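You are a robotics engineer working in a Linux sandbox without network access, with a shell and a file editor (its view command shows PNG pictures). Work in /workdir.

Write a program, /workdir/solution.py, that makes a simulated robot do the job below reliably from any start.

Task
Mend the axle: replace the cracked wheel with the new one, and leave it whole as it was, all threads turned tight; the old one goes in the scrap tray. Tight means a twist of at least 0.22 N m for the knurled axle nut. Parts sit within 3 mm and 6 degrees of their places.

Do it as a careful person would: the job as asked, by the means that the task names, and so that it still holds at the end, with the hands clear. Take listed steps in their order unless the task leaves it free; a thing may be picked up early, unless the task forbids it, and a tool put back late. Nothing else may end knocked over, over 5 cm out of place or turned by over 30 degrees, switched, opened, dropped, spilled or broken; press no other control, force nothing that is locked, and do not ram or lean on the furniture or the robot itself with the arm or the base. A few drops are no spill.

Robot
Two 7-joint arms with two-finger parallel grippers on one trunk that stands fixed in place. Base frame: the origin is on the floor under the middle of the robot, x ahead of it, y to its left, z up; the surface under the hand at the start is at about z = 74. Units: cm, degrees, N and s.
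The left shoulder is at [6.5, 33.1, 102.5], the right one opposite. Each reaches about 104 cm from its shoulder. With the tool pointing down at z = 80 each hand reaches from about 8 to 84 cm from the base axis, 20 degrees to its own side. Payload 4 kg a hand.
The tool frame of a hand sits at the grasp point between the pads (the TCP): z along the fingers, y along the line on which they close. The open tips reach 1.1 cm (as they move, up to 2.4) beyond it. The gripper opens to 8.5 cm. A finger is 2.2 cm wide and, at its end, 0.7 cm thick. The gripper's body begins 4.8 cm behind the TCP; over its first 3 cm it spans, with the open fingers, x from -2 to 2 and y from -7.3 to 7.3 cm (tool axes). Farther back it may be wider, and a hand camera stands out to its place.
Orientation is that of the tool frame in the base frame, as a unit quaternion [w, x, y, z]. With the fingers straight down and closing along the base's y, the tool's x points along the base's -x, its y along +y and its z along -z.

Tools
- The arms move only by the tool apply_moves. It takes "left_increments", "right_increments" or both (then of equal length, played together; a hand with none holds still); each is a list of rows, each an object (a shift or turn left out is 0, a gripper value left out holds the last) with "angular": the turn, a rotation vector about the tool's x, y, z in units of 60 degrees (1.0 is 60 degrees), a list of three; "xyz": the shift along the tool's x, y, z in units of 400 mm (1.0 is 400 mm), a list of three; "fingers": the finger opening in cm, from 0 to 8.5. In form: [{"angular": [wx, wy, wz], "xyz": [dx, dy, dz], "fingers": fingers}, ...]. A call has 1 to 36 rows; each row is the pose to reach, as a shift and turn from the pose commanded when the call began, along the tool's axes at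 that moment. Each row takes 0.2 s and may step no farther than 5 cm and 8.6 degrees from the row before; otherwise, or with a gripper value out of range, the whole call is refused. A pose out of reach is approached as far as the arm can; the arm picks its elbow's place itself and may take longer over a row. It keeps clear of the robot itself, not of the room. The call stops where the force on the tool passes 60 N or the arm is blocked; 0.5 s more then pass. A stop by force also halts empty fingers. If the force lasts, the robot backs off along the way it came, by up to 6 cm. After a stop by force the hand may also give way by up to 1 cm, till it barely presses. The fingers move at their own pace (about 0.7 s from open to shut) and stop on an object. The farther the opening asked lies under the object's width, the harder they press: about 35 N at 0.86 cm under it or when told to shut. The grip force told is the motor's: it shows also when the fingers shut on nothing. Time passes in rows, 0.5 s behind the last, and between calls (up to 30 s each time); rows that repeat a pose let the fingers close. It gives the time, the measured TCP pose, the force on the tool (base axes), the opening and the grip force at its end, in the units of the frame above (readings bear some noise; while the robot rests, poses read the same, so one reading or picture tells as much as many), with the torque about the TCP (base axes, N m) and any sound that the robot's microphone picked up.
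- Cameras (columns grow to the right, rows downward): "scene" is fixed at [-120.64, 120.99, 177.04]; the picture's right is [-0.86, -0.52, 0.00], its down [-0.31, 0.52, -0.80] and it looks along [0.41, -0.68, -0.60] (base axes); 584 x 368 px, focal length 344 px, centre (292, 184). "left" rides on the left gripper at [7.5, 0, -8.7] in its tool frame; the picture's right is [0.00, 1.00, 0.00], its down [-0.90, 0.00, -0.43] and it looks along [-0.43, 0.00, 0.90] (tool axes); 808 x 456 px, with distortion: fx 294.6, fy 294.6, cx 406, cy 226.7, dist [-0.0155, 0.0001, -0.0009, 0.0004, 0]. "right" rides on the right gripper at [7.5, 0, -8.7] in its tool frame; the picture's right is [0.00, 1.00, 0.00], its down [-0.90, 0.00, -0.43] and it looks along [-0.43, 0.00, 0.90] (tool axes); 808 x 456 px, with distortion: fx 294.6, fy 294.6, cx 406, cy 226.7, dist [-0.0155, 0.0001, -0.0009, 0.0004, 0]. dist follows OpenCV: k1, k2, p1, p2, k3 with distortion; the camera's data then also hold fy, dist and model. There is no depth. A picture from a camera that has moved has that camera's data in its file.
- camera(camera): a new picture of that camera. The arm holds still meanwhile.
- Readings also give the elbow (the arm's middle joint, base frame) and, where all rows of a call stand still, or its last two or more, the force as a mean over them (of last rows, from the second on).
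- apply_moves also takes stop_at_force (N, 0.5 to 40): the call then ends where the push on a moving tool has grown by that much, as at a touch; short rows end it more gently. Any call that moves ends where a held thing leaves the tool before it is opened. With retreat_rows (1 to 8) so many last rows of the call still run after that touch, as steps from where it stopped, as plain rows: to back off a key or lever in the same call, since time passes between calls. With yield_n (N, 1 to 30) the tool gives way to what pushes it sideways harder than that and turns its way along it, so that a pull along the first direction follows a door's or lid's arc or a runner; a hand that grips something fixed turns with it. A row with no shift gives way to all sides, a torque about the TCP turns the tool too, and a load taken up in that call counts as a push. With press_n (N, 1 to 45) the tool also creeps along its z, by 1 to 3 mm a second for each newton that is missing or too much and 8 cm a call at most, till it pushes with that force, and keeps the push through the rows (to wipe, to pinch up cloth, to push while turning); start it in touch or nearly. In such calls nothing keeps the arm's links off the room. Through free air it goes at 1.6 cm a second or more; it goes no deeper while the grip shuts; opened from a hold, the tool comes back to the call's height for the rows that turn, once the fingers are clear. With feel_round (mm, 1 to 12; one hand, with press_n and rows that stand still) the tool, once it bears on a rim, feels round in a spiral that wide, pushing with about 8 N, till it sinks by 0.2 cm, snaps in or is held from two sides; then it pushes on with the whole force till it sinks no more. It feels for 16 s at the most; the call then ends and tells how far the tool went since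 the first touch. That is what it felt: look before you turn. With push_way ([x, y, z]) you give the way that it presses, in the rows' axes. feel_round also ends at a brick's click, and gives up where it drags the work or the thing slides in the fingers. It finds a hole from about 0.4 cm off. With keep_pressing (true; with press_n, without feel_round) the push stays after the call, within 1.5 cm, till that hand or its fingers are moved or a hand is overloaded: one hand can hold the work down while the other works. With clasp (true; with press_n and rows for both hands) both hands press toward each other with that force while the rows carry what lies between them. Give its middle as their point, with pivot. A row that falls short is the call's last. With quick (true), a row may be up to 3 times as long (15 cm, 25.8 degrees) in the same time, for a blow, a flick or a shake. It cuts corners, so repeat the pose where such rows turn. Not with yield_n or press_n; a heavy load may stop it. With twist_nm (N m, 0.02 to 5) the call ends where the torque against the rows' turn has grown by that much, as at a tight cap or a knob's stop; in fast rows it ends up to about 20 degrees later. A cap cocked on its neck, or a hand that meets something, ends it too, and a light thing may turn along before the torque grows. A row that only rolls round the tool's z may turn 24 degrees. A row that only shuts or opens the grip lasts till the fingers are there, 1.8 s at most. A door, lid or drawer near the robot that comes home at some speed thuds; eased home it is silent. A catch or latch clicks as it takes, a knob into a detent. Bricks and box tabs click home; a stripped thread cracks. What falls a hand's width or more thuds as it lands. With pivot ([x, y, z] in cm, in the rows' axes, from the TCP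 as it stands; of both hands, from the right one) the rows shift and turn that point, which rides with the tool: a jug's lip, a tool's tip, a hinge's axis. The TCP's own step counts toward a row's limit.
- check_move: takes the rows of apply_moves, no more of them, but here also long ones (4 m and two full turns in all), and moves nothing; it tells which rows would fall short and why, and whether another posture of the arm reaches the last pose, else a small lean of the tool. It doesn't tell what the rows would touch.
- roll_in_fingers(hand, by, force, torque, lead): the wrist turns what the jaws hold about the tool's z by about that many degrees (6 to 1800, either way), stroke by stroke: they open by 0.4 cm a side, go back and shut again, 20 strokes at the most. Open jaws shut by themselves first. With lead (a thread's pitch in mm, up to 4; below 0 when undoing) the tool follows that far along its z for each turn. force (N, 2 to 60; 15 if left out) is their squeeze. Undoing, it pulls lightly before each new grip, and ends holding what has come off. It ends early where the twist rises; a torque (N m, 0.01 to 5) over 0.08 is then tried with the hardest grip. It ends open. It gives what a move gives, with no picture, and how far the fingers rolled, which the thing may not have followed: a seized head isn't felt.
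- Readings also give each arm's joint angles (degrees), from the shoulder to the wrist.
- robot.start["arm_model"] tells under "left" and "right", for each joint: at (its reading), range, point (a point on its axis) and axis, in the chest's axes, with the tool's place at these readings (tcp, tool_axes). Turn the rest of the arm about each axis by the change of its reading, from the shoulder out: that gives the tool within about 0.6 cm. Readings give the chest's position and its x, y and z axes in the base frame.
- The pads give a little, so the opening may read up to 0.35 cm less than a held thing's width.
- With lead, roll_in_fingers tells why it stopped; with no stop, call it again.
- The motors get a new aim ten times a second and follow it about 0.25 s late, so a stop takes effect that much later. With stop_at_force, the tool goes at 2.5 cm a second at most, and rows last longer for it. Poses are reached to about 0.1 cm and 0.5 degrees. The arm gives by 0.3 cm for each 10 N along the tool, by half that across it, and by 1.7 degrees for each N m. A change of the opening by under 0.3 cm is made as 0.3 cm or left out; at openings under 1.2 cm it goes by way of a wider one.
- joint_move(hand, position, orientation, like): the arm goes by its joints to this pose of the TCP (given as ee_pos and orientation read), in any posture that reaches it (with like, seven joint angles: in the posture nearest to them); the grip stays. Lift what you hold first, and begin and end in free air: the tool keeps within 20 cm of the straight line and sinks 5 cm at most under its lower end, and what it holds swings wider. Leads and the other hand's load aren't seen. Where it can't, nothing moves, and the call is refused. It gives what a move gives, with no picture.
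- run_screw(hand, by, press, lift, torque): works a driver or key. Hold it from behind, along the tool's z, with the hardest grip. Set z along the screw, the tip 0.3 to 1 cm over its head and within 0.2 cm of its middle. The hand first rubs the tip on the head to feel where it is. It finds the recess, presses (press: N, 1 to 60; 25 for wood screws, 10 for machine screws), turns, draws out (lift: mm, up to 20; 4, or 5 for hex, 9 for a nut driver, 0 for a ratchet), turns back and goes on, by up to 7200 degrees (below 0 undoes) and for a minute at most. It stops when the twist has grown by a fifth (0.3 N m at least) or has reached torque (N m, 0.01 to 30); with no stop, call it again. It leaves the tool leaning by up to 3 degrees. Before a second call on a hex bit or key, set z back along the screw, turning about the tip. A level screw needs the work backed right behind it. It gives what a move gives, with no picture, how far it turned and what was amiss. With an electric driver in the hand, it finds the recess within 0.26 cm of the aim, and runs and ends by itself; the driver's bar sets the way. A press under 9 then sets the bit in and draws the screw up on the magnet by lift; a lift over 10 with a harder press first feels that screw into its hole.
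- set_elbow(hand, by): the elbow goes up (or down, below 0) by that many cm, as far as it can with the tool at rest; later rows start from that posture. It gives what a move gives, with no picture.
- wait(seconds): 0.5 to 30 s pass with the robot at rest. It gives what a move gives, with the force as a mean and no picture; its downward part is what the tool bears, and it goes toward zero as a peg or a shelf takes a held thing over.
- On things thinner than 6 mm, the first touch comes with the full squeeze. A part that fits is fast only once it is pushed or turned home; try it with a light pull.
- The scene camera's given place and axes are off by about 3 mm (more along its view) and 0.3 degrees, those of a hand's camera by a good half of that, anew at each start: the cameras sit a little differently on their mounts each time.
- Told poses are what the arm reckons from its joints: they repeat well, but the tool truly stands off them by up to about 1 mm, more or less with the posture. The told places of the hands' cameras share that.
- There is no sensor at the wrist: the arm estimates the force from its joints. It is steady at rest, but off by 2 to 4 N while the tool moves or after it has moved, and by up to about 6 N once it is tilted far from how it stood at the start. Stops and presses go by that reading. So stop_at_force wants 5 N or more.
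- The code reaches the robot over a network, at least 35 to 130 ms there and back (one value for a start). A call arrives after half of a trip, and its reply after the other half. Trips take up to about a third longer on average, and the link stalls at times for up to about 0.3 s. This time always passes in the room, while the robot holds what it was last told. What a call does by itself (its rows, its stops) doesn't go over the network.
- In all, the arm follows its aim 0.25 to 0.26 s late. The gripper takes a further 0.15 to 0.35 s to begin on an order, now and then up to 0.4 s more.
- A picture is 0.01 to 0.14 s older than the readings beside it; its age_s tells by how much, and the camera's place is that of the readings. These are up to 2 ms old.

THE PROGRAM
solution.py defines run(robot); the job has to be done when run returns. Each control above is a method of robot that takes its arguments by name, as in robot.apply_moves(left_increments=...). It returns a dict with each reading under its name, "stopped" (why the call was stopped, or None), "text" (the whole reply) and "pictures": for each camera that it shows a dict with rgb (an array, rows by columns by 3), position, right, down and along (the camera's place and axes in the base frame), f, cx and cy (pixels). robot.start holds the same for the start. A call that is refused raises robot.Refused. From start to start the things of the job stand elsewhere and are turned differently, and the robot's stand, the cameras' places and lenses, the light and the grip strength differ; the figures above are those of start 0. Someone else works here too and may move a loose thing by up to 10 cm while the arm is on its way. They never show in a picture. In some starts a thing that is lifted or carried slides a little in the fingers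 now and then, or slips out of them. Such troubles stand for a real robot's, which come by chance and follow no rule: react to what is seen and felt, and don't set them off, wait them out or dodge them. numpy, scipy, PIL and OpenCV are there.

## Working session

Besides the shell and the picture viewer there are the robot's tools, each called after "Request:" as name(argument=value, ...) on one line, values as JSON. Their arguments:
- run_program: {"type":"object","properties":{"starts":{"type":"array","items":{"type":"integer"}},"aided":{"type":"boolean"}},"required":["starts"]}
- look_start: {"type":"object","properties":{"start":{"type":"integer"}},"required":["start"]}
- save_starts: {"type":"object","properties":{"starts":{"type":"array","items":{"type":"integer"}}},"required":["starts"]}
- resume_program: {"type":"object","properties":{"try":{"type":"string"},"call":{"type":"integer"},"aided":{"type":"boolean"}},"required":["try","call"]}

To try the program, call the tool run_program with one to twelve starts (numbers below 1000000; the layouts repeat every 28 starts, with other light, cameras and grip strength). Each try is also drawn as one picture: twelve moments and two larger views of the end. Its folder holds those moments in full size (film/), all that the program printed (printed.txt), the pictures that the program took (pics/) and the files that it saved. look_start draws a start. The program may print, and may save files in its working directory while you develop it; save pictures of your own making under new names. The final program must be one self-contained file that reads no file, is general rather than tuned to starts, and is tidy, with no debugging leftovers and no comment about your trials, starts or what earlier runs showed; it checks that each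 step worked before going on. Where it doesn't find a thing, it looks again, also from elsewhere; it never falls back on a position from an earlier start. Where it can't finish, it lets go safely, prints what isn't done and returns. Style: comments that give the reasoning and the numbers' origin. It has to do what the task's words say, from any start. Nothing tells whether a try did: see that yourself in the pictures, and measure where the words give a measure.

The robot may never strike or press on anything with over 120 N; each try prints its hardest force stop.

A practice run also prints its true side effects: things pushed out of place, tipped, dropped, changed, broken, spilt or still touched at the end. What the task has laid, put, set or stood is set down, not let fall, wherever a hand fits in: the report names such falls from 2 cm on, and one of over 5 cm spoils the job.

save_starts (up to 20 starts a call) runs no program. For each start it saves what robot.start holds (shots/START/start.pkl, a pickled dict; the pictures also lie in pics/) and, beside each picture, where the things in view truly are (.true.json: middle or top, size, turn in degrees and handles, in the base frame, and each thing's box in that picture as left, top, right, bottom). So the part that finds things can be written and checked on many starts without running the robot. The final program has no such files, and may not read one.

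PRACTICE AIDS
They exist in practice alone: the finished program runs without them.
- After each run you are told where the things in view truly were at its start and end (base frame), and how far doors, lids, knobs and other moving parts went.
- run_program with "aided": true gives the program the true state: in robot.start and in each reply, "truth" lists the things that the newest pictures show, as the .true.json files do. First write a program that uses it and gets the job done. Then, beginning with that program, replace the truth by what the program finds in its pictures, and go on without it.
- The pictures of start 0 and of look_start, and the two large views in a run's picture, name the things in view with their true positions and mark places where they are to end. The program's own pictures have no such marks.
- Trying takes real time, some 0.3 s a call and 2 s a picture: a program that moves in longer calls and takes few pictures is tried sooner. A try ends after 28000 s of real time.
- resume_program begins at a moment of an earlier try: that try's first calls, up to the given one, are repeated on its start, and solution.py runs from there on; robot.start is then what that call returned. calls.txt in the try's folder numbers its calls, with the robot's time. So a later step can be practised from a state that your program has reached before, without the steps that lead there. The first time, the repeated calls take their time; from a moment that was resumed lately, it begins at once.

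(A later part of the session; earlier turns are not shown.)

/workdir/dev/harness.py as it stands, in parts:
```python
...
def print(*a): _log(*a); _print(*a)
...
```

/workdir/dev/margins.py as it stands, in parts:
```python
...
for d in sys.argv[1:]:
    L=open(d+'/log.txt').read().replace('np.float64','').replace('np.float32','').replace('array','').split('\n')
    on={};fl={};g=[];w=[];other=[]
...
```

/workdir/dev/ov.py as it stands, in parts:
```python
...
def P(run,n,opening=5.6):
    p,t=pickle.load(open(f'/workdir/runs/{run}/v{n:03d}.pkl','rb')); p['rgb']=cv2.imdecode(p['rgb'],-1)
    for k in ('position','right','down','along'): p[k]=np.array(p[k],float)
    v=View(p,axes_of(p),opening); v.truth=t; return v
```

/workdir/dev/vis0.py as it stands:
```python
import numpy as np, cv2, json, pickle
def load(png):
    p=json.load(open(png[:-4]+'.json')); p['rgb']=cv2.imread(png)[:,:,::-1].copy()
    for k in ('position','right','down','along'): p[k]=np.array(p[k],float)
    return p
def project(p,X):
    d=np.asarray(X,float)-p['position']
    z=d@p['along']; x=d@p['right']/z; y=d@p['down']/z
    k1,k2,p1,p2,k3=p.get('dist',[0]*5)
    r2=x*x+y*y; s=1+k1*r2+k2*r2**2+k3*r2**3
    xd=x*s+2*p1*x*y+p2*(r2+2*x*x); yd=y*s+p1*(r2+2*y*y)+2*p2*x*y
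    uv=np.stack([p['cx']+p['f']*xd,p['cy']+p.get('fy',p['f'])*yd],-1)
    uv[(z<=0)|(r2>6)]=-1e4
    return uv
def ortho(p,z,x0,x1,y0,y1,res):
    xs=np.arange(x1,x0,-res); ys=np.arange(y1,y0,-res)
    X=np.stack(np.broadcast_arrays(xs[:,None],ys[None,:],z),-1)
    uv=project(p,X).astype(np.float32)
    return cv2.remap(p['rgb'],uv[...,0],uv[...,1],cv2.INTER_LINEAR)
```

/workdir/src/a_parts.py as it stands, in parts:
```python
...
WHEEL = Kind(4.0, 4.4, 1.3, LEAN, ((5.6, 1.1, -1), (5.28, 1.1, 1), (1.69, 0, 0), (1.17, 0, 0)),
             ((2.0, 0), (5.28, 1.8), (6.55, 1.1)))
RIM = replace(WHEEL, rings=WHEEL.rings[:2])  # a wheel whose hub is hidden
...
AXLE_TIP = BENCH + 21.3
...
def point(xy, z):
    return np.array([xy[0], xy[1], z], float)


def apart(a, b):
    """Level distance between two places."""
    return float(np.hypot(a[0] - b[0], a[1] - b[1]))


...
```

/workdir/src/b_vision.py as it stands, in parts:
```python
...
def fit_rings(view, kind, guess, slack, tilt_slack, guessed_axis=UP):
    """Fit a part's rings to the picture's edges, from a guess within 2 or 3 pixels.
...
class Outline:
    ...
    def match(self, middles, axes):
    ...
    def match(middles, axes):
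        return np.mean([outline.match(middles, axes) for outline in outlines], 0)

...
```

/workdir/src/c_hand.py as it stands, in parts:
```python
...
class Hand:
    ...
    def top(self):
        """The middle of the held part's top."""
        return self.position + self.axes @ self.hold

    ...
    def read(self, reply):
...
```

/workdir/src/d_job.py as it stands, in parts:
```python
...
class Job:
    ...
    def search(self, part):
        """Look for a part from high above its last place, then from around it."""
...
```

```bash
cd /workdir; for r in 119 107 101; do echo == $r; grep -B3 -A8 "slipped out" runs/036_start$r/log.txt | python3 -c "
import sys,re
for l in sys.stdin:
    l=l.rstrip()
    t=' '.join(x.strip() for x in re.split(r'@@| \| |pic \w+',l)[1:] if x.strip().startswith(('washer','nut')))
    l=re.sub(r' [FTJ] \[[^]]*\]','',l.split('@@')[0]); l=re.sub(r'np.float\d+|array|[()]','',l)
    if ' pic ' in l: l=l[:12]
    print(l[:110],'>>',t)
"; done
```

```text
== 119
  #176 t427 l n1  [40.05, 7.98, 76.36] w 3.2 g 34.8   >> washer [40.1, 8.0, 74.3] t0 nut [47.1, 30.1, 74.8] t0
  #177 t429 l n9  [39.94, 7.95, 99.3] w 3.2 g 34.9   >> washer [39.9, 8.0, 97.2] t0 nut [47.1, 30.1, 74.8] t0
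  #178 t431 l n9  [60.39, 11.34, 99.15] w 0.0 g 27.7 STOP stopped in row 7 left hand: the held thing left the  >> washer [55.7, 10.9, 74.2] t0 nut [47.1, 30.1, 74.8] t0
washer: it slipped out of the fingers >> 
  #179 t433 l n1  [60.42, 11.36, 99.14] w 4.84 g 0.0   >> washer [55.7, 10.9, 74.2] t0 nut [47.1, 30.1, 74.8] t0
  #180 t434 l n2  [60.41, 11.37, 100.16] w 4.84 g 0.0   >> washer [55.7, 10.9, 74.2] t0 nut [47.1, 30.1, 74.8] t0
  #181 t435 l n3  [65.04, 11.95, 99.11] w 4.84 g 0.0   >> washer [55.7, 10.9, 74.2] t0 nut [47.1, 30.1, 74.8] t0
  #182 pic l >> nut [47.1, 30.1, 74.8] t0
axle fits [[0.0, -0.01, 0.25], 0.7, [-0.02, -0.0, 0.33], 0.66, [-0.01, -0.01, -0.01], 0.62, [-0.02, -0.0, 0.53 >> 
on axle washer None >> 
  #183 t437 l n2  [65.03, 11.93, 100.1] w 4.84 g 0.1   >> nut [47.1, 30.1, 74.8] t0
  #184 t441 l n16  [20.37, 11.07, 107.23] w 5.63 g 0.0   >> nut [47.1, 30.1, 74.8] t0
-- >> 
  #237 t555 l n10 {'stop_at_force': 8.0} [39.87, 7.98, 76.38] w 4.84 g 0.0   >> washer [40.0, 8.0, 74.2] t0 nut [47.1, 30.1, 74.8] t0
  #238 t557 l n1  [39.88, 7.97, 76.42] w 3.11 g 35.1   >> washer [39.9, 7.9, 74.3] t0 nut [47.1, 30.1, 74.8] t0
  #239 t559 l n9  [39.9, 8.02, 90.74] w 0.0 g 28.8 STOP stopped in row 6 left hand: the held thing left the to >> washer [38.9, 6.8, 74.2] t0 nut [47.1, 30.1, 74.8] t0
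washer: it slipped out of the fingers >> 
  #240 t560 l n1  [39.92, 8.0, 90.75] w 4.84 g 0.0   >> washer [38.9, 6.8, 74.2] t0 nut [47.1, 30.1, 74.8] t0
  #241 t562 l n4  [39.9, 7.97, 100.08] w 4.84 g 0.0   >> washer [38.9, 6.8, 74.2] t0 nut [47.1, 30.1, 74.8] t0
  #242 t564 l n7  [37.3, 12.96, 107.19] w 5.63 g 0.1   >> washer [38.9, 6.8, 74.2] t0 nut [47.1, 30.1, 74.8] t0
  #243 pic l >> washer [38.9, 6.8, 74.2] t0 nut [47.1, 30.1, 74.8] t0
flat washer [[38.99, 6.65, 74.5], 1.0, 0.0, [38.98, 6.65, 74.5], 1.0, 0.0, [38.99, 6.65, 74.5], 1.0, 0.0, [38. >> 
guesses [[39.0, 6.6, 74.5], [-0.0, 0.0, 1.0], 1.0, [39.0, 6.7, 74.5], [-0.0, 0.0, 1.0], 1.0, [39.0, 6.6, 74.5] >> 
  #244 t568 l n8  [36.84, 11.09, 86.94] w 5.63 g 0.1   >> washer [38.9, 6.8, 74.2] t0 nut [47.1, 30.1, 74.8] t0
  #245 pic l >> washer [38.9, 6.8, 74.2] t0 nut [47.1, 30.1, 74.8] t0
== 107
  #53 t182 l n18  [60.03, 2.01, 97.36] w 3.6 g 43.0   >> washer [60.0, 2.0, 93.4] t0 nut [60.0, 2.0, 95.4] t0
  #54 t185 l n14 {'stop_at_force': 8.0} [60.04, 1.95, 99.38] w 3.6 g 42.8   >> washer [60.0, 2.0, 93.4] t0 nut [60.0, 1.9, 97.4] t0
  #55 t187 l n20  [51.63, 10.45, 99.38] w 0.0 g 34.4 STOP stopped in row 10 left hand: the held thing left the >> washer [60.0, 2.0, 93.4] t0 nut [43.5, 18.6, 74.8] t180
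nut: it slipped out of the fingers >> 
  #56 t189 l n1  [51.63, 10.46, 99.35] w 5.19 g 0.1   >> washer [60.0, 2.0, 93.4] t0 nut [43.5, 18.6, 74.8] t180
  #57 t190 l n2  [51.58, 10.46, 100.13] w 5.19 g 0.1   >> washer [60.0, 2.0, 93.4] t0 nut [43.5, 18.6, 74.8] t180
  #58 t193 l n13  [60.08, 2.06, 99.39] w 5.19 g 0.0   >> washer [60.0, 2.0, 93.4] t0 nut [43.5, 18.6, 74.8] t180
  #59 pic le >> washer [60.0, 2.0, 93.4] t0 nut [43.5, 18.6, 74.8] t180
axle fits [[0.0, 0.01, 0.74], 0.59, [0.01, 0.02, 1.57], 0.56, [0.0, -0.01, 1.17], 0.55, [0.0, 0.01, 1.42], 0.5 >> 
on axle nut None >> 
  #60 t195 l n2  [60.08, 2.03, 100.13] w 5.19 g 0.0   >> washer [60.0, 2.0, 93.4] t0 nut [43.5, 18.6, 74.8] t180
  #61 t197 l n7  [48.21, 14.85, 107.19] w 5.6 g 0.1   >> washer [60.0, 2.0, 93.4] t0 nut [43.5, 18.6, 74.8] t180
-- >> 
  #230 t542 l n1  [42.04, 20.12, 76.42] w 3.16 g 42.8   >> washer [41.9, 20.1, 74.3] t0 nut [35.3, 0.0, 74.8] t0
  #231 t544 l n9  [41.94, 20.15, 99.22] w 3.16 g 43.0   >> washer [41.9, 20.1, 97.1] t0 nut [35.3, 0.0, 74.8] t0
  #232 t546 l n10  [45.51, 16.65, 99.12] w 0.0 g 33.0 STOP stopped in row 3 left hand: the held thing left the >> washer [42.7, 19.4, 74.2] t0 nut [35.3, 0.0, 74.8] t0
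washer: it slipped out of the fingers >> 
  #233 t547 l n1  [45.51, 16.65, 99.12] w 4.84 g 0.2   >> washer [42.7, 19.4, 74.2] t0 nut [35.3, 0.0, 74.8] t0
  #234 t548 l n2  [45.55, 16.63, 100.18] w 4.84 g 0.1   >> washer [42.7, 19.4, 74.2] t0 nut [35.3, 0.0, 74.8] t0
  #235 t551 l n7  [41.76, 20.81, 107.19] w 5.64 g 0.1   >> washer [42.7, 19.4, 74.2] t0 nut [35.3, 0.0, 74.8] t0
  #236 pic l >> washer [42.7, 19.4, 74.2] t0 nut [35.3, 0.0, 74.8] t0
flat washer [[42.79, 19.45, 74.5], 1.0, 0.0, [42.79, 19.45, 74.5], 1.0, 0.0, [42.79, 19.45, 74.5], 1.0, 0.0, [ >> 
guesses [[42.8, 19.4, 74.5], [-0.0, 0.0, 1.0], 1.0, [42.8, 19.4, 74.5], [-0.0, 0.0, 1.0], 1.0, [42.8, 19.4, 74 >> 
  #237 t553 l n4  [39.32, 22.91, 100.01] w 5.64 g 0.1   >> washer [42.7, 19.4, 74.2] t0 nut [35.3, 0.0, 74.8] t0
  #238 t555 l n6  [39.39, 22.8, 86.98] w 5.64 g 0.1   >> washer [42.7, 19.4, 74.2] t0 nut [35.3, 0.0, 74.8] t0
-- >> 
  #265 t601 l n10 {'stop_at_force': 8.0} [35.34, -0.01, 76.65] w 5.12 g 0.0   >> nut [35.3, 0.0, 74.8] t0
  #266 t603 l n1  [35.34, -0.02, 76.68] w 3.6 g 43.0   >> nut [35.3, 0.0, 74.8] t0
  #267 t604 l n9  [35.3, -0.05, 88.2] w 0.0 g 34.9 STOP stopped in row 5 left hand: the held thing left the to >> nut [36.5, 1.0, 74.8] t0
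nut: it slipped out of the fingers >> 
  #268 t606 l n1  [35.32, -0.08, 88.22] w 5.12 g 0.0   >> nut [36.5, 1.0, 74.8] t0
  #269 t607 l n5  [35.26, -0.05, 100.08] w 5.12 g 0.0   >> nut [36.5, 1.0, 74.8] t0
  #270 t609 l n3  [35.34, -0.01, 106.15] w 5.12 g 0.0   >> nut [36.5, 1.0, 74.8] t0
  #271 t612 l n0 {'hand': 'left'} [43.99, 52.02, 108.03] w 5.12 g 0.0   >> nut [36.5, 1.0, 74.8] t0
  #272 t616 r n18  [30.24, -2.19, 107.21] w 5.56 g 0.1   >> nut [36.5, 1.0, 74.8] t0
  #273 pic r >> nut [36.5, 1.0, 74.8] t0
flat nut [[36.63, 1.26, 75.6], 1.0, 0.0, [36.64, 1.27, 75.6], 1.0, 0.0, [36.64, 1.27, 75.6], 1.0, 0.0, [36.63, >> 
guesses [[36.6, 1.3, 75.6], [-0.0, -0.0, 1.0], 1.0, [36.6, 1.3, 75.6], [-0.0, -0.0, 1.0], 1.0, [36.6, 1.3, 75. >> 
== 101
  #51 t182 l n18  [64.96, 2.07, 97.33] w 3.55 g 29.2   >> washer [65.0, 2.0, 93.4] t0 nut [65.0, 2.0, 95.4] t0
  #52 t186 l n14 {'stop_at_force': 8.0} [64.91, 2.02, 99.39] w 3.55 g 29.4   >> washer [65.0, 2.0, 93.4] t0 nut [64.9, 2.0, 97.4] t0
  #53 t190 l n22  [43.94, 12.03, 99.4] w 2.47 g 0.0 STOP stopped in row 19 left hand: the held thing left the  >> washer [65.0, 2.0, 93.4] t0 nut [43.1, 15.1, 74.8] t179
nut: it slipped out of the fingers >> 
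  #54 t192 l n1  [43.9, 12.05, 99.37] w 5.16 g 0.0   >> washer [65.0, 2.0, 93.4] t0 nut [43.2, 15.0, 74.8] t180
  #55 t192 l n2  [43.92, 12.06, 100.12] w 5.16 g 0.1   >> washer [65.0, 2.0, 93.4] t0 nut [43.2, 15.0, 74.8] t180
  #56 t195 l n9  [40.76, 16.55, 107.26] w 5.57 g 0.0   >> washer [65.0, 2.0, 93.4] t0 nut [43.2, 15.0, 74.8] t180
  #57 pic le >> nut [43.2, 15.0, 74.8] t180
flat nut [[43.14, 14.98, 75.6], 1.0, 0.0, [43.14, 14.98, 75.6], 1.0, 0.0, [43.14, 14.99, 75.6], 1.0, 0.0, [43. >> 
guesses [[43.1, 15.0, 75.6], [-0.0, 0.0, 1.0], 1.0, [43.1, 15.0, 75.6], [-0.0, 0.0, 1.0], 1.0, [43.1, 15.0, 75 >> 
  #58 t199 l n7  [40.04, 18.72, 88.29] w 5.57 g 0.1   >> nut [43.2, 15.0, 74.8] t180
  #59 pic le >> nut [43.2, 15.0, 74.8] t180
```

```bash
cd /workdir; cat > dev/t_axle.py <<'E'
import sys,re,glob,os; sys.path.insert(0,'/workdir/dev')
from ov import *
from multiprocessing import Pool
def nums(s): return [float(x) for x in re.findall(r'-?\d+\.?\d*(?:e[-+]\d+)?',s)]
def cases(pat):
    for d in sorted(glob.glob(pat)):
        L=open(d+'/log.txt').read().split('\n')
        if not any(l.startswith('calib') for l in L): continue
        cal=nums([l for l in L if l.startswith('calib')][0].split(']')[0]); trim={l.split()[1]:nums(l) for l in L if l.startswith('trim')}
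        for l in L:
            m=re.match(r'  #(\d+) pic (\w+)',l)
            if m: n,side=int(m[1]),m[2]
            m=re.match(r'on axle (\w+ ?\w*) ',l)
            if m: yield d[5:],n,m[1].strip(),np.array(cal[:2]),np.array(trim[side] if 'wheel' in m[1] or 'spacer' in m[1] else cal[2:])
def best(v,kind,low):
    F=[fit_rings(v,kind,point(low,z),(0.07,0.07,0.5),2.0) for z in np.arange(low[2],AXLE_TIP+kind.height+0.1,0.3)]
    F=[s for s in F if apart(s.top,low)<0.4 and s.top[2]>low[2]-0.3]
    s=max(F,key=lambda s:s.quality); return round(s.quality,2),round(s.top[2],1)
def one(c):
    run,n,name,ax,trim=c
    v=P(run,n,5.6); v.origin=v.origin+v.tool_axes@trim
    if name in('middle wheel','new wheel'): return name,run,n,best(v,WHEEL,point(ax,86.6)),best(v,RIM,point(ax,86.6)),'absent top',best(v,WHEEL,point(ax,93.2)),best(v,RIM,point(ax,93.2))
if __name__=='__main__':
    C=[c for c in cases('runs/03[56]*') if c[2] in('middle wheel','new wheel')]
    with Pool(8) as p:
        for r in p.map(one,C): print(*r)
E
nproc; python3 dev/t_axle.py | sed 's/np.float64//g' | cut -c1-150
```

```text
2
middle wheel 035_start100 103 (0.91, (86.7)) (1.0, (86.6)) absent top (0.14, (96.2)) (0.05, (95.9))
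middle wheel 035_start100 107 (0.8, (86.6)) (1.0, (86.6)) absent top (0.21, (96.4)) (0.11, (96.5))
middle wheel 035_start103 104 (0.93, (86.7)) (1.0, (86.7)) absent top (0.23, (92.9)) (0.12, (94.2))
middle wheel 035_start103 108 (0.81, (86.6)) (1.0, (86.6)) absent top (0.13, (99.3)) (0.08, (96.7))
new wheel 035_start103 139 (0.95, (86.7)) (1.0, (86.7)) absent top (0.23, (94.9)) (0.09, (94.3))
middle wheel 035_start106 105 (0.83, (86.7)) (1.0, (86.6)) absent top (0.24, (93.0)) (0.07, (93.6))
middle wheel 035_start106 109 (0.84, (86.5)) (1.0, (86.5)) absent top (0.18, (95.3)) (0.05, (95.0))
new wheel 035_start106 143 (0.95, (86.7)) (1.0, (86.7)) absent top (0.19, (94.3)) (0.1, (93.8))
middle wheel 035_start109 108 (0.79, (86.6)) (1.0, (86.6)) absent top (0.23, (94.0)) (0.07, (98.3))
middle wheel 035_start109 112 (0.87, (86.7)) (1.0, (86.6)) absent top (0.17, (93.0)) (0.05, (93.9))
middle wheel 035_start109 123 (0.84, (86.6)) (1.0, (86.6)) absent top (0.22, (94.1)) (0.08, (94.0))
middle wheel 035_start109 127 (0.86, (86.6)) (0.99, (86.6)) absent top (0.15, (96.3)) (0.06, (96.8))
new wheel 035_start109 157 (0.87, (86.6)) (1.0, (86.6)) absent top (0.17, (94.6)) (0.07, (93.0))
middle wheel 035_start113 104 (0.96, (86.6)) (1.0, (86.6)) absent top (0.21, (93.1)) (0.1, (93.3))
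middle wheel 035_start113 108 (0.98, (86.6)) (0.99, (86.6)) absent top (0.22, (93.0)) (0.05, (94.5))
new wheel 035_start113 137 (0.89, (86.7)) (1.0, (86.7)) absent top (0.22, (94.5)) (0.08, (94.6))
middle wheel 035_start116 104 (0.8, (86.6)) (1.0, (86.6)) absent top (0.17, (95.4)) (0.07, (93.8))
middle wheel 035_start116 108 (0.86, (86.6)) (1.0, (86.6)) absent top (0.3, (94.9)) (0.15, (95.9))
new wheel 035_start116 139 (0.87, (86.7)) (1.0, (86.6)) absent top (0.18, (94.9)) (0.06, (93.5))
middle wheel 035_start120 104 (0.95, (86.6)) (1.0, (86.6)) absent top (0.3, (93.0)) (0.17, (92.9))
middle wheel 035_start120 108 (0.74, (86.6)) (1.0, (86.6)) absent top (0.28, (94.8)) (0.14, (96.9))
new wheel 035_start120 141 (0.91, (86.6)) (1.0, (86.7)) absent top (0.28, (94.9)) (0.13, (94.0))
middle wheel 035_start123 109 (0.94, (86.6)) (1.0, (86.6)) absent top (0.22, (94.6)) (0.06, (94.6))
middle wheel 035_start123 110 (0.92, (86.6)) (1.0, (86.6)) absent top (0.18, (95.2)) (0.06, (95.0))
new wheel 035_start123 141 (0.94, (86.7)) (1.0, (86.7)) absent top (0.27, (94.1)) (0.16, (94.0))
middle wheel 036_start101 140 (0.9, (86.6)) (1.0, (86.6)) absent top (0.21, (94.0)) (0.09, (98.9))
middle wheel 036_start101 144 (0.77, (86.6)) (1.0, (86.6)) absent top (0.17, (96.6)) (0.06, (96.5))
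new wheel 036_start101 178 (0.89, (86.7)) (1.0, (86.7)) absent top (0.18, (94.8)) (0.09, (92.9))
middle wheel 036_start102 107 (0.8, (86.6)) (1.0, (86.6)) absent top (0.23, (94.8)) (0.08, (94.8))
middle wheel 036_start102 108 (0.83, (86.7)) (1.0, (86.6)) absent top (0.23, (94.7)) (0.06, (96.9))
new wheel 036_start102 139 (0.94, (86.7)) (1.0, (86.7)) absent top (0.27, (94.8)) (0.11, (94.9))
middle wheel 036_start105 105 (0.98, (86.6)) (1.0, (86.6)) absent top (0.36, (94.3)) (0.14, (94.6))
middle wheel 036_start105 106 (0.98, (86.6)) (1.0, (86.6)) absent top (0.3, (94.9)) (0.12, (95.1))
new wheel 036_start105 149 (0.9, (86.7)) (1.0, (86.7)) absent top (0.34, (93.9)) (0.23, (99.6))
middle wheel 036_start107 145 (0.92, (86.6)) (1.0, (86.6)) absent top (0.2, (94.3)) (0.07, (93.8))
middle wheel 036_start107 149 (0.82, (86.7)) (1.0, (86.7)) absent top (0.22, (94.4)) (0.1, (94.3))
new wheel 036_start107 191 (0.85, (86.7)) (1.0, (86.7)) absent top (0.09, (99.0)) (0.04, (96.3))
middle wheel 036_start110 104 (0.76, (86.7)) (1.0, (86.6)) absent top (0.17, (95.5)) (0.08, (95.4))
middle wheel 036_start110 105 (0.81, (86.7)) (1.0, (86.6)) absent top (0.21, (97.0)) (0.08, (97.0))
new wheel 036_start110 134 (0.95, (86.7)) (1.0, (86.7)) absent top (0.21, (93.8)) (0.15, (93.0))
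middle wheel 036_start112 103 (0.97, (86.6)) (1.0, (86.6)) absent top (0.41, (95.0)) (0.22, (97.2))
middle wheel 036_start112 107 (0.89, (86.6)) (1.0, (86.6)) absent top (0.29, (94.8)) (0.17, (97.0))
new wheel 036_start112 141 (0.97, (86.6)) (1.0, (86.6)) absent top (0.39, (94.7)) (0.25, (96.6))
middle wheel 036_start114 104 (0.87, (86.7)) (1.0, (86.6)) absent top (0.25, (94.8)) (0.12, (94.7))
middle wheel 036_start114 106 (0.95, (86.6)) (1.0, (86.6)) absent top (0.25, (96.7)) (0.09, (95.7))
new wheel 036_start114 145 (0.89, (86.6)) (1.0, (86.6)) absent top (0.19, (94.0)) (0.05, (94.3))
middle wheel 036_start115 104 (0.89, (86.6)) (1.0, (86.6)) absent top (0.38, (92.9)) (0.14, (95.3))
middle wheel 036_start115 105 (0.88, (86.6)) (1.0, (86.6)) absent top (0.29, (94.0)) (0.14, (94.8))
new wheel 036_start115 137 (0.95, (86.8)) (1.0, (86.7)) absent top (0.2, (95.0)) (0.07, (94.9))
middle wheel 036_start117 103 (0.9, (86.7)) (0.99, (86.6)) absent top (0.13, (96.6)) (0.1, (93.9))
middle wheel 036_start117 107 (0.92, (86.6)) (1.0, (86.6)) absent top (0.18, (94.4)) (0.08, (96.4))
new wheel 036_start117 140 (0.86, (86.7)) (1.0, (86.7)) absent top (0.2, (94.9)) (0.07, (95.2))
middle wheel 036_start119 108 (0.95, (86.7)) (1.0, (86.6)) absent top (0.21, (94.8)) (0.1, (93.9))
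middle wheel 036_start119 112 (0.73, (86.6)) (1.0, (86.6)) absent top (0.23, (94.9)) (0.15, (99.1))
new wheel 036_start119 140 (0.88, (86.7)) (1.0, (86.7)) absent top (0.0, (93.9)) (0.03, (99.1))
```

```bash
cd /workdir; python3 - <<'E'
import glob,re,collections
R=collections.defaultdict(list)
for f in sorted(glob.glob('runs/0[23]*/log.txt')):
    L=open(f).read().replace('np.float64','').split('\n')
    for a,b in zip(L,L[1:]):
        if a.startswith('axle fits') and b.startswith('on axle'):
            q=float(re.search(r'\], \(?([\d.]+)',a)[1]); k=re.match(r'on axle (\w+ ?\w*) ',b)[1].replace('None','').split()[-1]
            R[k,'None' in b].append(q)
for k in sorted(R): v=sorted(R[k]); print(k,len(v),v[-10:] if k[1] else v[:10])
E
```

```text
('nut', False) 64 [0.73, 0.83, 0.87, 0.88, 0.88, 0.89, 0.89, 0.89, 0.89, 0.89]
('nut', True) 11 [0.51, 0.52, 0.52, 0.56, 0.57, 0.58, 0.59, 0.64, 0.66, 0.67]
('spacer', False) 62 [0.78, 0.8, 0.8, 0.8, 0.81, 0.81, 0.81, 0.81, 0.82, 0.82]
('spacer', True) 5 [0.54, 0.54, 0.55, 0.56, 0.58]
('washer', False) 81 [0.72, 0.72, 0.74, 0.75, 0.75, 0.76, 0.76, 0.76, 0.76, 0.77]
('washer', True) 11 [0.64, 0.64, 0.66, 0.67, 0.68, 0.68, 0.7, 0.71, 0.71, 0.74]
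('wheel', False) 168 [0.76, 0.76, 0.76, 0.77, 0.78, 0.79, 0.8, 0.8, 0.8, 0.81]
('wheel', True) 5 [0.26, 0.29, 0.3, 0.32, 0.34]
```

```bash
cd /workdir && wc -l src/*.py && cat src/a_parts.py src/b_vision.py
```

```text
  125 src/a_parts.py
  373 src/b_vision.py
  242 src/c_hand.py
  762 src/d_job.py
 1502 total
"""Replace the cracked wheel on the upright idler axle.

The leaflet gives the stack from the foot up: wheel, spacer, wheel, spacer,
wheel, washer, nut. Everything above the cracked wheel is parked on the bench,
the cracked wheel goes in the scrap tray, and the stack is built up again with
the spare. All parts are round, so they are found and measured by fitting their
known circles to the edges in the hand cameras' pictures.

Units: cm, degrees, N and N m, in the base frame unless a comment says otherwise.
"""

from contextlib import suppress
from dataclasses import dataclass, field, replace
from itertools import product

import cv2
import numpy as np
from scipy.spatial.transform import Rotation

UP = np.array([0.0, 0.0, 1.0])

# The robot, from its description.
BENCH = 74.0
SHOULDER = {"left": np.array([6.5, 33.1, 102.5]), "right": np.array([6.5, -33.1, 102.5])}
CAMERA_MOUNT = np.array([7.5, 0.0, -8.7])  # in the tool frame
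CLEAR_SIGHT = np.array([-0.31, 0.0, 0.95])  # midway between the fingers and the picture's top
PAD_HALF_WIDTH = 1.1
TIP_REACH = 2.35  # finger tips beyond the TCP at openings of 3 to 4 cm
PALM = (2.0, -4.8)  # front edge of the gripper's body, tool x and z
MAX_ROWS = 36
# From the joints' places in the arm's model: TCP to wrist, and shoulder to wrist
# with the elbow a little short of either stop.
HAND_LENGTH = 31.0
ARM_LENGTH = (26.0, 72.7)

# The shaft stands 9 cm above the middle wheel's hub and would meet the palm of
# an upright hand. At this lean it passes the palm by 1 cm, the camera rides 4 cm
# above its tip, and the camera looks straight down the bore of what is held.
LEAN = 38.0
# Beyond these leans the camera or the box opposite to it comes within 3 cm of the bench.
LEAN_RANGE = (-25.0, 55.0)


@dataclass(frozen=True)
class Kind:
    """A round part, as measured in close pictures of it."""

    width: float  # of the cylinder that the fingers take
    height: float
    bite: float  # how far the finger tips reach down from its top
    lean: float  # of the hand that takes it
    rings: tuple  # edges seen from above: radius, depth under the top, polarity
    steps: tuple  # its upper side from the axis out: outer radius, depth under the top

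    @property
    def radius(self):
        return self.steps[-1][0]

    def stand(self, tilt):
        """How high its middle lies over a floor that it touches with this tilt."""
        sin, cos = np.abs([np.sin(np.radians(tilt)), np.cos(np.radians(tilt))])
        return max(radius * sin + (self.height / 2 - depth) * cos for radius, depth in self.steps)


# Polarity -1 or +1: darker or brighter outward. Bare metal mirrors the room and
# may be either, which is 0. A wheel shows its teal rim and the hub's steel ring.
WHEEL = Kind(4.0, 4.4, 1.3, LEAN, ((5.6, 1.1, -1), (5.28, 1.1, 1), (1.69, 0, 0), (1.17, 0, 0)),
             ((2.0, 0), (5.28, 1.8), (6.55, 1.1)))
RIM = replace(WHEEL, rings=WHEEL.rings[:2])  # a wheel whose hub is hidden
SPACER = Kind(3.0, 2.2, 1.9, LEAN, ((1.5, 0, 0), (1.14, 0, 0)), ((1.5, 0),))
# From straight above, the dark floor of its bore shows better than the bore's mouth.
SPACER_BORE = replace(SPACER, rings=((1.5, 0, 0), (1.14, 2.2, 0)))
WASHER = Kind(3.2, 0.5, 0.47, 0.0, ((1.58, 0, 0), (0.59, 0, 0)), ((1.6, 0),))
NUT = Kind(3.55, 1.6, 1.35, 0.0, ((1.75, 0, 0), (0.52, 0, 0)), ((1.8, 0),))
# The nut's underside has a low boss, which bears on the washer.
NUT_UNDERSIDE = replace(NUT, rings=((1.75, 0.4, 0), (0.52, 0, 0)))
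BOSS_RADIUS = 1.25

# The axle: the lowest wheel rests on a collar, and the tight nut ends flush with the tip.
COLLAR = BENCH + 1.6
SHAFT_RADIUS = 1.1
SHAFT_TOP = BENCH + 19.2
THREAD_RADIUS = 0.5
AXLE_TIP = BENCH + 21.3
PITCH = 0.15  # M10
THREAD_LENGTH = 0.95  # how far the nut rises before it comes free
TIGHT = 0.22  # from the task
STACK = (("lowest wheel", WHEEL), ("lower spacer", SPACER), ("middle wheel", WHEEL),
         ("upper spacer", SPACER), ("top wheel", WHEEL), ("washer", WASHER), ("nut", NUT))

# Finger tips and what they hold travel at this height, just over the axle.
CRUISE = AXLE_TIP + 1.5

TRAY_SIDE = 18.0
TRAY_RIM = BENCH + 2.8
TRAY_FLOOR = BENCH + 0.4


def point(xy, z):
    return np.array([xy[0], xy[1], z], float)


def apart(a, b):
    """Level distance between two places."""
    return float(np.hypot(a[0] - b[0], a[1] - b[1]))


def turn(axis, degrees):
    return Rotation.from_euler(axis, degrees, degrees=True).as_matrix()


def unit(vectors):
    return vectors / (np.linalg.norm(vectors, axis=-1, keepdims=True) + 1e-9)


def heading(azimuth):
    return turn("z", azimuth)[:, 0]


def tilt_of(axis):
    return float(np.degrees(np.arccos(np.clip(axis[2], -1.0, 1.0))))


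def azimuth_of(vector):
    return float(np.degrees(np.arctan2(vector[1], vector[0])))

# ---------------------------------------------------------------- seeing


@dataclass
class Sighting:
    """Where a round part is, and which share of its rings' edges showed there."""

    top: np.ndarray
    axis: np.ndarray
    quality: float


@dataclass
class Tray:
    """The square scrap tray."""

    middle: np.ndarray
    yaw: float

    def beyond(self, points):
        """How far points lie outside its rim; below 0 they are in it."""
        return np.abs((points[..., :2] - self.middle) @ turn("z", self.yaw)[:2, :2]).max(-1) - TRAY_SIDE / 2


class View:
    """A hand camera's picture, with the hand as it stood."""

    def __init__(self, picture, tool_axes, opening, trim=np.zeros(3)):
        self.picture = picture
        self.tool_axes = tool_axes
        self.opening = opening
        self.origin = np.asarray(picture["position"], float) + tool_axes @ trim
        self.axes = np.array([picture[k] for k in ("right", "down", "along")], float)
        self.rgb = cv2.GaussianBlur(np.asarray(picture["rgb"], np.float32), (0, 0), 0.8)

    def project(self, points):
        """Pixels of points; those behind the camera or far aside fall outside."""
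        x, y, z = np.moveaxis((points - self.origin) @ self.axes.T, -1, 0)
        x, y = x / np.maximum(z, 1e-3), y / np.maximum(z, 1e-3)
        pic = self.picture
        k1, k2, p1, p2, k3 = pic.get("dist", np.zeros(5))
        r2 = np.minimum(x * x + y * y, 4.0)
        gain = 1 + r2 * (k1 + r2 * (k2 + r2 * k3))
        u = x * gain + 2 * p1 * x * y + p2 * (r2 + 2 * x * x)
        v = y * gain + 2 * p2 * x * y + p1 * (r2 + 2 * y * y)
        pixels = np.stack([pic["cx"] + pic["f"] * u,
                           pic["cy"] + pic.get("fy", pic["f"]) * v], -1)
        pixels[(z < 1) | (r2 >= 4.0)] = -1000
        return pixels

    def sample(self, pixels):
        pixels = pixels.astype(np.float32)
        return cv2.remap(self.rgb, pixels[..., 0], pixels[..., 1], cv2.INTER_CUBIC,
                         borderMode=cv2.BORDER_REPLICATE)

    def shows(self, points):
        """Which points lie in the picture and aren't behind the own fingers."""
        pixels = self.project(points)
        size = np.array(self.rgb.shape[1::-1])
        inside = np.all((pixels > 3) & (pixels < size - 4), -1)
        # Each ray, as shares of its length, against the slab that the fingers fill.
        x, y, z = np.moveaxis((points - self.origin) @ self.tool_axes, -1, 0)
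        back, ahead = np.maximum(-x, 1e-3), np.maximum(z, 1e-3)
        enters = (CAMERA_MOUNT[0] - PAD_HALF_WIDTH) / back
        leaves = np.minimum((CAMERA_MOUNT[0] + PAD_HALF_WIDTH) / back,
                            np.minimum((TIP_REACH - CAMERA_MOUNT[2]) / ahead, 1.0))
        finger = (leaves > enters) & (np.abs(y) * leaves > self.opening / 2 - 0.1)
        palm = z * (CAMERA_MOUNT[0] - PALM[0]) / back < PALM[1] - CAMERA_MOUNT[2]
        return inside & ~finger & ~palm

    def plan(self, centre, reach, cell):
        """The level plane through centre as a map: its points, colours and what shows."""
        steps = np.arange(-int(reach / cell), int(reach / cell) + 1) * cell
        points = centre + np.stack(np.broadcast_arrays(steps[None], steps[:, None], 0), -1)
        return points, self.sample(self.project(points)), self.shows(points)

    def colour(self, top, depth, inner, outer):
        """Median colour of a level band round a part's axis."""
        band = np.stack([circle(top, UP, r, depth) for r in np.linspace(inner, outer, 6)])
        colours = self.sample(self.project(band))[self.shows(band)]
        return np.median(colours, 0) if len(colours) else np.ones(3)


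def circle(top, axis, radius, depth, count=72):
    # Crossed with a skew direction, which no part's axis is likely to hit.
    across = unit(np.cross(axis, [0.8, 0.5, -0.3]))
    angles = np.linspace(0, 2 * np.pi, count, endpoint=False)[:, None]
    return (top - depth * axis
            + radius * (np.cos(angles) * across + np.sin(angles) * np.cross(axis, across)))


def edge_directions(colours):
    """Cosine and sine of twice the angle of each pixel's slope, and near 0 without an edge.

    Doubling the angle makes dark-to-bright and bright-to-dark the same.
    """
    gx = cv2.Sobel(colours, cv2.CV_32F, 1, 0) / 8
    gy = cv2.Sobel(colours, cv2.CV_32F, 0, 1) / 8
    # Grain gives slopes of 1 to 2 levels a pixel, a dim edge about 10.
    return (np.stack([(gx * gx - gy * gy).sum(2), 2 * (gx * gy).sum(2)])
            / ((gx * gx + gy * gy).sum(2) + 6.0 ** 2))


def ring_candidates(view, kind, guess, reach, count):
    """Tops of the best matches of a part's rings within reach of guess, at its height.

    Edges count by how well they run along the ring, so straight edges and texture
    cancel out.
    """
    depth = kind.rings[0][1]
    radii = [radius for radius, d, _ in kind.rings if d == depth]
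    # One cell to a pixel, but no more cells than about 500 across.
    span = reach + radii[0] + 0.5
    cell = max((view.origin[2] - guess[2] + depth) / view.picture["f"], span / 250)
    points, colours, shows = view.plan(guess - depth * UP, span, cell)
    cos2, sin2 = edge_directions(colours) * shows
    half = int(radii[0] / cell) + 3
    y, x = np.mgrid[-half:half + 1, -half:half + 1]
    bands = [np.exp(-0.5 * (np.hypot(x, y) - r / cell) ** 2) for r in radii]
    kernel = sum(band / band.sum() for band in bands) / len(bands)
    angle = 2 * np.arctan2(y, x)
    score = (cv2.filter2D(cos2, -1, kernel * np.cos(angle))
             + cv2.filter2D(sin2, -1, kernel * np.sin(angle)))
    found = []
    free = np.linalg.norm(points[..., :2] - guess[:2], axis=-1) <= reach
    for _ in range(count):
        best = np.unravel_index(np.argmax(np.where(free, score, -1)), score.shape)
        if not free[best] or score[best] < 0.15:
            break
        found.append(points[best] + depth * UP)
        free &= np.linalg.norm(points - points[best], axis=-1) > radii[0] / 3
    return found


def fit_rings(view, kind, guess, slack, tilt_slack, guessed_axis=UP):
    """Fit a part's rings to the picture's edges, from a guess within 2 or 3 pixels.

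    slack (x, y, z) and tilt_slack tell how far its place and tilt are expected to
    differ from the guess.
    """
    sideways = circle(np.zeros(3), guessed_axis, 1.0, 0.0, 4)[:2]

    def pose(q):
        return guess + q[:3], unit(guessed_axis + q[3:] @ sideways)

    def outline(q):
        return np.vstack([circle(*pose(q), r, d) for r, d, _ in kind.rings])

    polarity = np.repeat([ring[2] for ring in kind.rings], 72)[:, None]
    prior = np.diag(1 / np.array([*slack, *np.radians([tilt_slack] * 2)]) ** 2)
    steps = np.arange(-5, 5.01, 0.25)
    middles = steps[2:-2]
    q = np.zeros(5)
    for window in (3.0, 2.5, 2.0, 1.5, 1.5, 1.5):
        pixels = view.project(outline(q))
        shows = view.shows(outline(q))
        rings = pixels.reshape(-1, 72, 2)
        along = (np.roll(rings, -1, 1) - np.roll(rings, 1, 1)).reshape(-1, 2)
        normal = unit(along[:, ::-1] * (-1, 1))
        profile = view.sample(pixels[:, None] + steps[:, None] * normal[:, None])
        slope = profile[:, 4:] - profile[:, :-4]
        # Green and blue carry the rim's contrast to the tyre and the dish.
        strength = np.where(polarity == 0, np.linalg.norm(slope, axis=2),
                            polarity * slope[..., 1:].sum(2))
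        peaks = np.zeros_like(strength)
        inner = strength[:, 1:-1]
        peaks[:, 1:-1] = inner * ((inner >= strength[:, :-2]) & (inner >= strength[:, 2:]))
        best = np.argmax(peaks * np.exp(-0.5 * (middles / window) ** 2), 1)
        miss = middles[best]
        edge = shows & (peaks[np.arange(len(best)), best] > 4.0)
        rates = np.stack([((view.project(outline(q + 1e-3 * e)) - pixels) * normal).sum(1)
                          for e in np.eye(5)], 1) / 1e-3
        # Neighbouring points err together, so each counts as a 1.5 pixel measurement.
        weight = edge / (1 + (2 * miss / window) ** 2) ** 2 / 1.5 ** 2
        q += np.linalg.solve(rates.T @ (weight[:, None] * rates) + prior,
                             rates.T @ (weight * miss) - prior @ q)
    # Chamfers make an edge uncertain by 0.7 mm, which from close by is over a pixel.
    near = max(1.0, 0.07 * view.picture["f"] / np.linalg.norm(guess - view.origin))
    hits = (edge & (np.abs(miss) <= near)).reshape(-1, 72).sum(1)
    shown = np.maximum(shows.reshape(-1, 72).sum(1), 30)
    # The geometric mean stays low where only one of the rings matches something.
    return Sighting(*pose(q), float(np.prod(hits / shown) ** (1 / len(hits))))


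def sightings(view, kind, guess, reach, rises=(0.0,), slack=0.1, tilt_slack=0.5, count=3):
    """The parts of this kind that show near guess or risen from it, best first."""
    found = [fit_rings(view, kind, top, (2.0, 2.0, slack), tilt_slack)
             for rise in rises
             for top in ring_candidates(view, kind, guess + rise * UP, reach, count)]
    return sorted((s for s in found if s.quality > 0.55), key=lambda s: -s.quality)


def sighting_on_axle(view, kind, lowest, highest):
    """The part of this kind that shows on the upright line from lowest to highest, or None."""
    # These steps move the rings by 2 or 3 pixels, which the fit can make up.
    found = [fit_rings(view, kind, point(lowest, z), (0.07, 0.07, 0.5), 2.0)
             for z in np.arange(lowest[2], highest + 0.1, 0.3 if kind.lean else 0.2)]
    _log('axle fits',[(np.round(s.top-lowest,2).tolist(),round(s.quality,2)) for s in sorted(found,key=lambda s:-s.quality)[:4]])#DEV
    # The bare hub and the thread draw nearly the same rings as the washer.
    return max((s for s in found if s.quality > 0.72 and apart(s.top, lowest) < 0.4
                and s.top[2] > lowest[2] - 0.3 and (kind is not WASHER or shows_brass(view, s.top))),
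               key=lambda s: s.quality, default=None)


def agreement(views, kind, seen, slack, tilt_slack):
    """A sighting as it holds up when it is fitted closely to each view in turn."""
    fits = []
    for view in views:
        seen = fit_rings(view, kind, seen.top, (0.3, 0.3, slack), tilt_slack, seen.axis)
        fits.append(seen)
    return Sighting(np.mean([fit.top for fit in fits], 0), unit(sum(fit.axis for fit in fits)),
                    min(fit.quality for fit in fits))


class Outline:
    """Tells how well a part's outline in any attitude matches the edges of a view."""

    def __init__(self, view, kind, near):
        self.view = view
        self.pixel = np.linalg.norm(near - view.origin) / view.picture["f"]
        edges = np.dstack(edge_directions(view.rgb))
        if kind is not WHEEL:
            # Ribs and hubs lie wholly in teal. Against the bench's grey, a worn wheel
            # has a fifth more green than red.
            red, green, _ = np.moveaxis(view.rgb / np.median(view.rgb, (0, 1)), -1, 0)
            edges[cv2.erode(np.uint8(green > 1.1 * red), np.ones((5, 5))) > 0] = 0
        # The blur makes up for the steps of the attitudes, which matter more for a large part.
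        self.edges = cv2.GaussianBlur(edges, (0, 0), max(0.8, 0.035 * kind.radius / self.pixel))

        # Runs of points round its middle: along its axis, toward the eye, and across.
        def arc(radius, depth, start):
            angles = np.radians(np.linspace(start, start + 90, 5))
            return np.stack([np.full(5, kind.height / 2 - depth),
                             radius * np.cos(angles), radius * np.sin(angles)], 1)

        arcs = [arc(radius, depth, start) for radius, depth, _ in kind.rings[:2]
                for start in (-45, 45, 135, 225)]
        if kind in (NUT, SPACER):
            wall = kind.height - (NUT_UNDERSIDE.rings[0][1] / 2 if kind is NUT else 0.0)
            arcs += [np.linspace(arc(kind.radius, 0, side)[0], arc(kind.radius, wall, side)[0], 5)
                     for side in (-90, 90)]
            arcs.append(arc(kind.radius, wall, -45))
        self.arcs = np.array(arcs)

    def promise(self, middles, radius):
        """A quick measure: how many edges round these places run all ways."""
        window = (2 * int(1.1 * radius / self.pixel) + 3,) * 2
        curved = (cv2.blur(np.linalg.norm(self.edges, axis=2), window)
                  - np.linalg.norm(cv2.blur(self.edges, window), axis=2))
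        columns, rows = self.view.project(middles).astype(int).T
        return curved[rows.clip(0, curved.shape[0] - 1), columns.clip(0, curved.shape[1] - 1)]

    def match(self, middles, axes):
        eye = unit(self.view.origin - middles)
        facing = (eye * axes).sum(1, keepdims=True)
        near = np.sign(facing) * axes
        across = unit(np.cross(near, eye))
        frames = np.stack([near, np.cross(across, near), across], 1)
        runs = self.view.project(middles[:, None] + self.arcs.reshape(-1, 3) @ frames)
        runs = runs.astype(np.float32).reshape(len(middles), -1, 5, 2)
        at = ((runs[:, :, 1:] + runs[:, :, :-1]) / 2).reshape(len(middles), -1, 2)
        dx, dy = np.moveaxis(np.diff(runs, axis=2).reshape(at.shape), -1, 0)
        cos2, sin2 = np.moveaxis(cv2.remap(self.edges, at, None, cv2.INTER_LINEAR), -1, 0)
        along = ((dy * dy - dx * dx) * cos2 - 2 * dx * dy * sin2) / (dx * dx + dy * dy + 0.05)
        # Roots of the arcs' matches favour an outline that shows all round.
        roots = np.sqrt(np.maximum(along.reshape(len(middles), -1, 4).mean(2), 0))
        # Seen edge-on, the rings fit any straight edge, and the wall has to tell.
        share = np.clip(2 * np.abs(facing[:, 0]) - 0.4, 0.0, 1.0)
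        wall = roots[:, 8:].min(1) if len(self.arcs) > 8 else 0.0
        return roots.mean(1) * (share * roots[:, :8].mean(1) + (1 - share) * wall)


def tumbled_candidates(views, kind, floor, count):
    """The best matches of a part that rests in any attitude on one of the floor's points."""
    outlines = [Outline(view, kind, np.median(floor, 0)) for view in views]

    def match(middles, axes):
        return np.mean([outline.match(middles, axes) for outline in outlines], 0)

    promise = sum(outline.promise(floor + kind.height / 2 * UP, kind.radius) for outline in outlines)
    floor = floor[np.argsort(-promise)[:4000 // len(views)]]
    found = []
    for tilt, ways in ((0, 1), (15, 6), (30, 12), (45, 16), (60, 18), (90, 24)):
        middles = floor + kind.stand(tilt) * UP
        for azimuth in np.arange(ways) * (180 if tilt == 90 else 360) / ways:
            axis = turn("z", azimuth) @ turn("y", tilt) @ UP
            scores = match(middles, axis)
            found += [(scores[i], middles[i], axis) for i in np.argsort(-scores)[:8]]
    best = []
    for score, middle, axis in sorted(found, key=lambda f: -f[0]):
        if len(best) < count and all(apart(middle, other) > kind.radius / 4 or abs(axis @ way) < 0.9
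                                     for _, other, way in best):
            best.append((score, middle, axis))
    results = []
    jolts = np.random.default_rng(0).normal(size=(2, 300, 3)) * (np.arange(300) > 0)[:, None]
    for score, middle, axis in best:
        # With several views or a large part, a climb to the best match tells its height too.
        for size in 0.1 * 0.75 ** np.arange(8) if len(views) > 1 or kind is WHEEL else ():
            middles, axes = middle + size * kind.radius * jolts[0], unit(axis + 1.5 * size * jolts[1])
            scores = match(middles, axes)
            score, middle, axis = (values[np.argmax(scores)] for values in (scores, middles, axes))
        # Its top is taken to be the end that shows best.
        axis = axis * np.sign(max((axis @ unit(view.origin - middle) for view in views), key=abs))
        results.append(Sighting(middle + axis * kind.height / 2, axis, float(score)))
    return sorted(results, key=lambda s: -s.quality)


def shows_boss(view, seen):
    """Whether a nut shows its underside, where the boss's edge draws a thin line."""
    radii = BOSS_RADIUS + np.arange(-0.35, 0.26, 0.04)
    rings = np.stack([circle(seen.top, seen.axis, radius, 0.1) for radius in radii], 1)
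    grey = view.sample(view.project(rings)).mean(2)
    bend = np.abs(grey[:, :-6] - 2 * grey[:, 3:-3] + grey[:, 6:]).max(1)
    _log('boss',np.round(np.percentile(bend,[50,80]),1))#DEV
    # On the plain upper face this stays under 5 levels; the line gives 20 or more.
    return np.percentile(bend, 80) > 13


def right_way_up(views, kind, seen):
    """A sighting by the part's true top: a nut may show its underside."""
    if kind is NUT and any(shows_boss(view, seen) for view in views
                           if seen.axis @ unit(view.origin - seen.top) > 0.5):
        return Sighting(seen.top - seen.axis * NUT.height, -seen.axis, seen.quality)
    return seen


def shows_brass(view, top):
    red, _, blue = view.colour(top, 0.0, 0.8, 1.4)
    # The share is 0.45 or more for the washer, and under 0.2 for steel in any light.
    return red - blue > 0.32 * red


def wear(view, top):
    """Above 0 for a worn wheel, whose teal has faded and whose black tyre has greyed."""
    red, green, blue = view.colour(top, 1.6, 2.8, 4.6)
    teal = ((green + blue) / 2 - red) / max(green, blue, 1.0)
    grey = view.colour(top, 1.1, 5.8, 6.1)[1] / max(view.colour(top, 1.1, 5.38, 5.5)[1], 1.0)
    _log('wear',round(teal,2),round(grey,2))#DEV
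    # teal is about 0.5 when sound and 0.15 when worn; grey is 0.3 and 0.7.
    return float(grey - teal - 0.2)


def find_tray(view, guess, reach, cover=None):
    """The yellow square near guess, or None.

    cover is the top of a wheel that hides a part of it.
    """
    cell = 0.3
    points, colours, shows = view.plan(point(guess, TRAY_RIM), reach + TRAY_SIDE, cell)
    if cover is not None:
        tyre = cover - WHEEL.rings[0][1] * UP
        share = (view.origin[2] - tyre[2]) / (view.origin[2] - TRAY_RIM)
        crossing = view.origin + share * (points - view.origin)
        shows &= np.linalg.norm(crossing - tyre, axis=-1) > WHEEL.radius + 0.1
    red, green, blue = np.moveaxis(colours, -1, 0)
    # In shade and in glare the tray keeps over 70 levels; in warm light the floor has 30.
    yellow = (((red + green) / 2 - blue > 52) & (green > 0.6 * red) & shows).astype(np.float32)
    other = shows.astype(np.float32) - yellow
    half = int(TRAY_SIDE / cell)
    offsets = np.dstack(np.mgrid[-half:half + 1, -half:half + 1][::-1]) * cell
    near = np.linalg.norm(points[..., :2] - guess[:2], axis=-1) <= reach
    best = (0.0, None)
    for yaw in range(0, 90, 5):
        out = Tray(np.zeros(2), yaw).beyond(offsets)
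        square, border = (out <= 0).astype(np.float32), ((out > 0) & (out < 3)).astype(np.float32)
        score = cv2.filter2D(yellow, -1, square - border) - cv2.filter2D(other, -1, square)
        at = np.unravel_index(np.argmax(np.where(near, score, -1)), score.shape)
        # The yellow must make up half of what shows of the square, and some 10 cm2 at least.
        shown = cv2.filter2D(yellow + other, -1, square)[at]
        if score[at] > max(best[0], 0.5 * shown, 10 / cell ** 2):
            best = (score[at], Tray(points[at][:2], yaw))
    return best[1]
```

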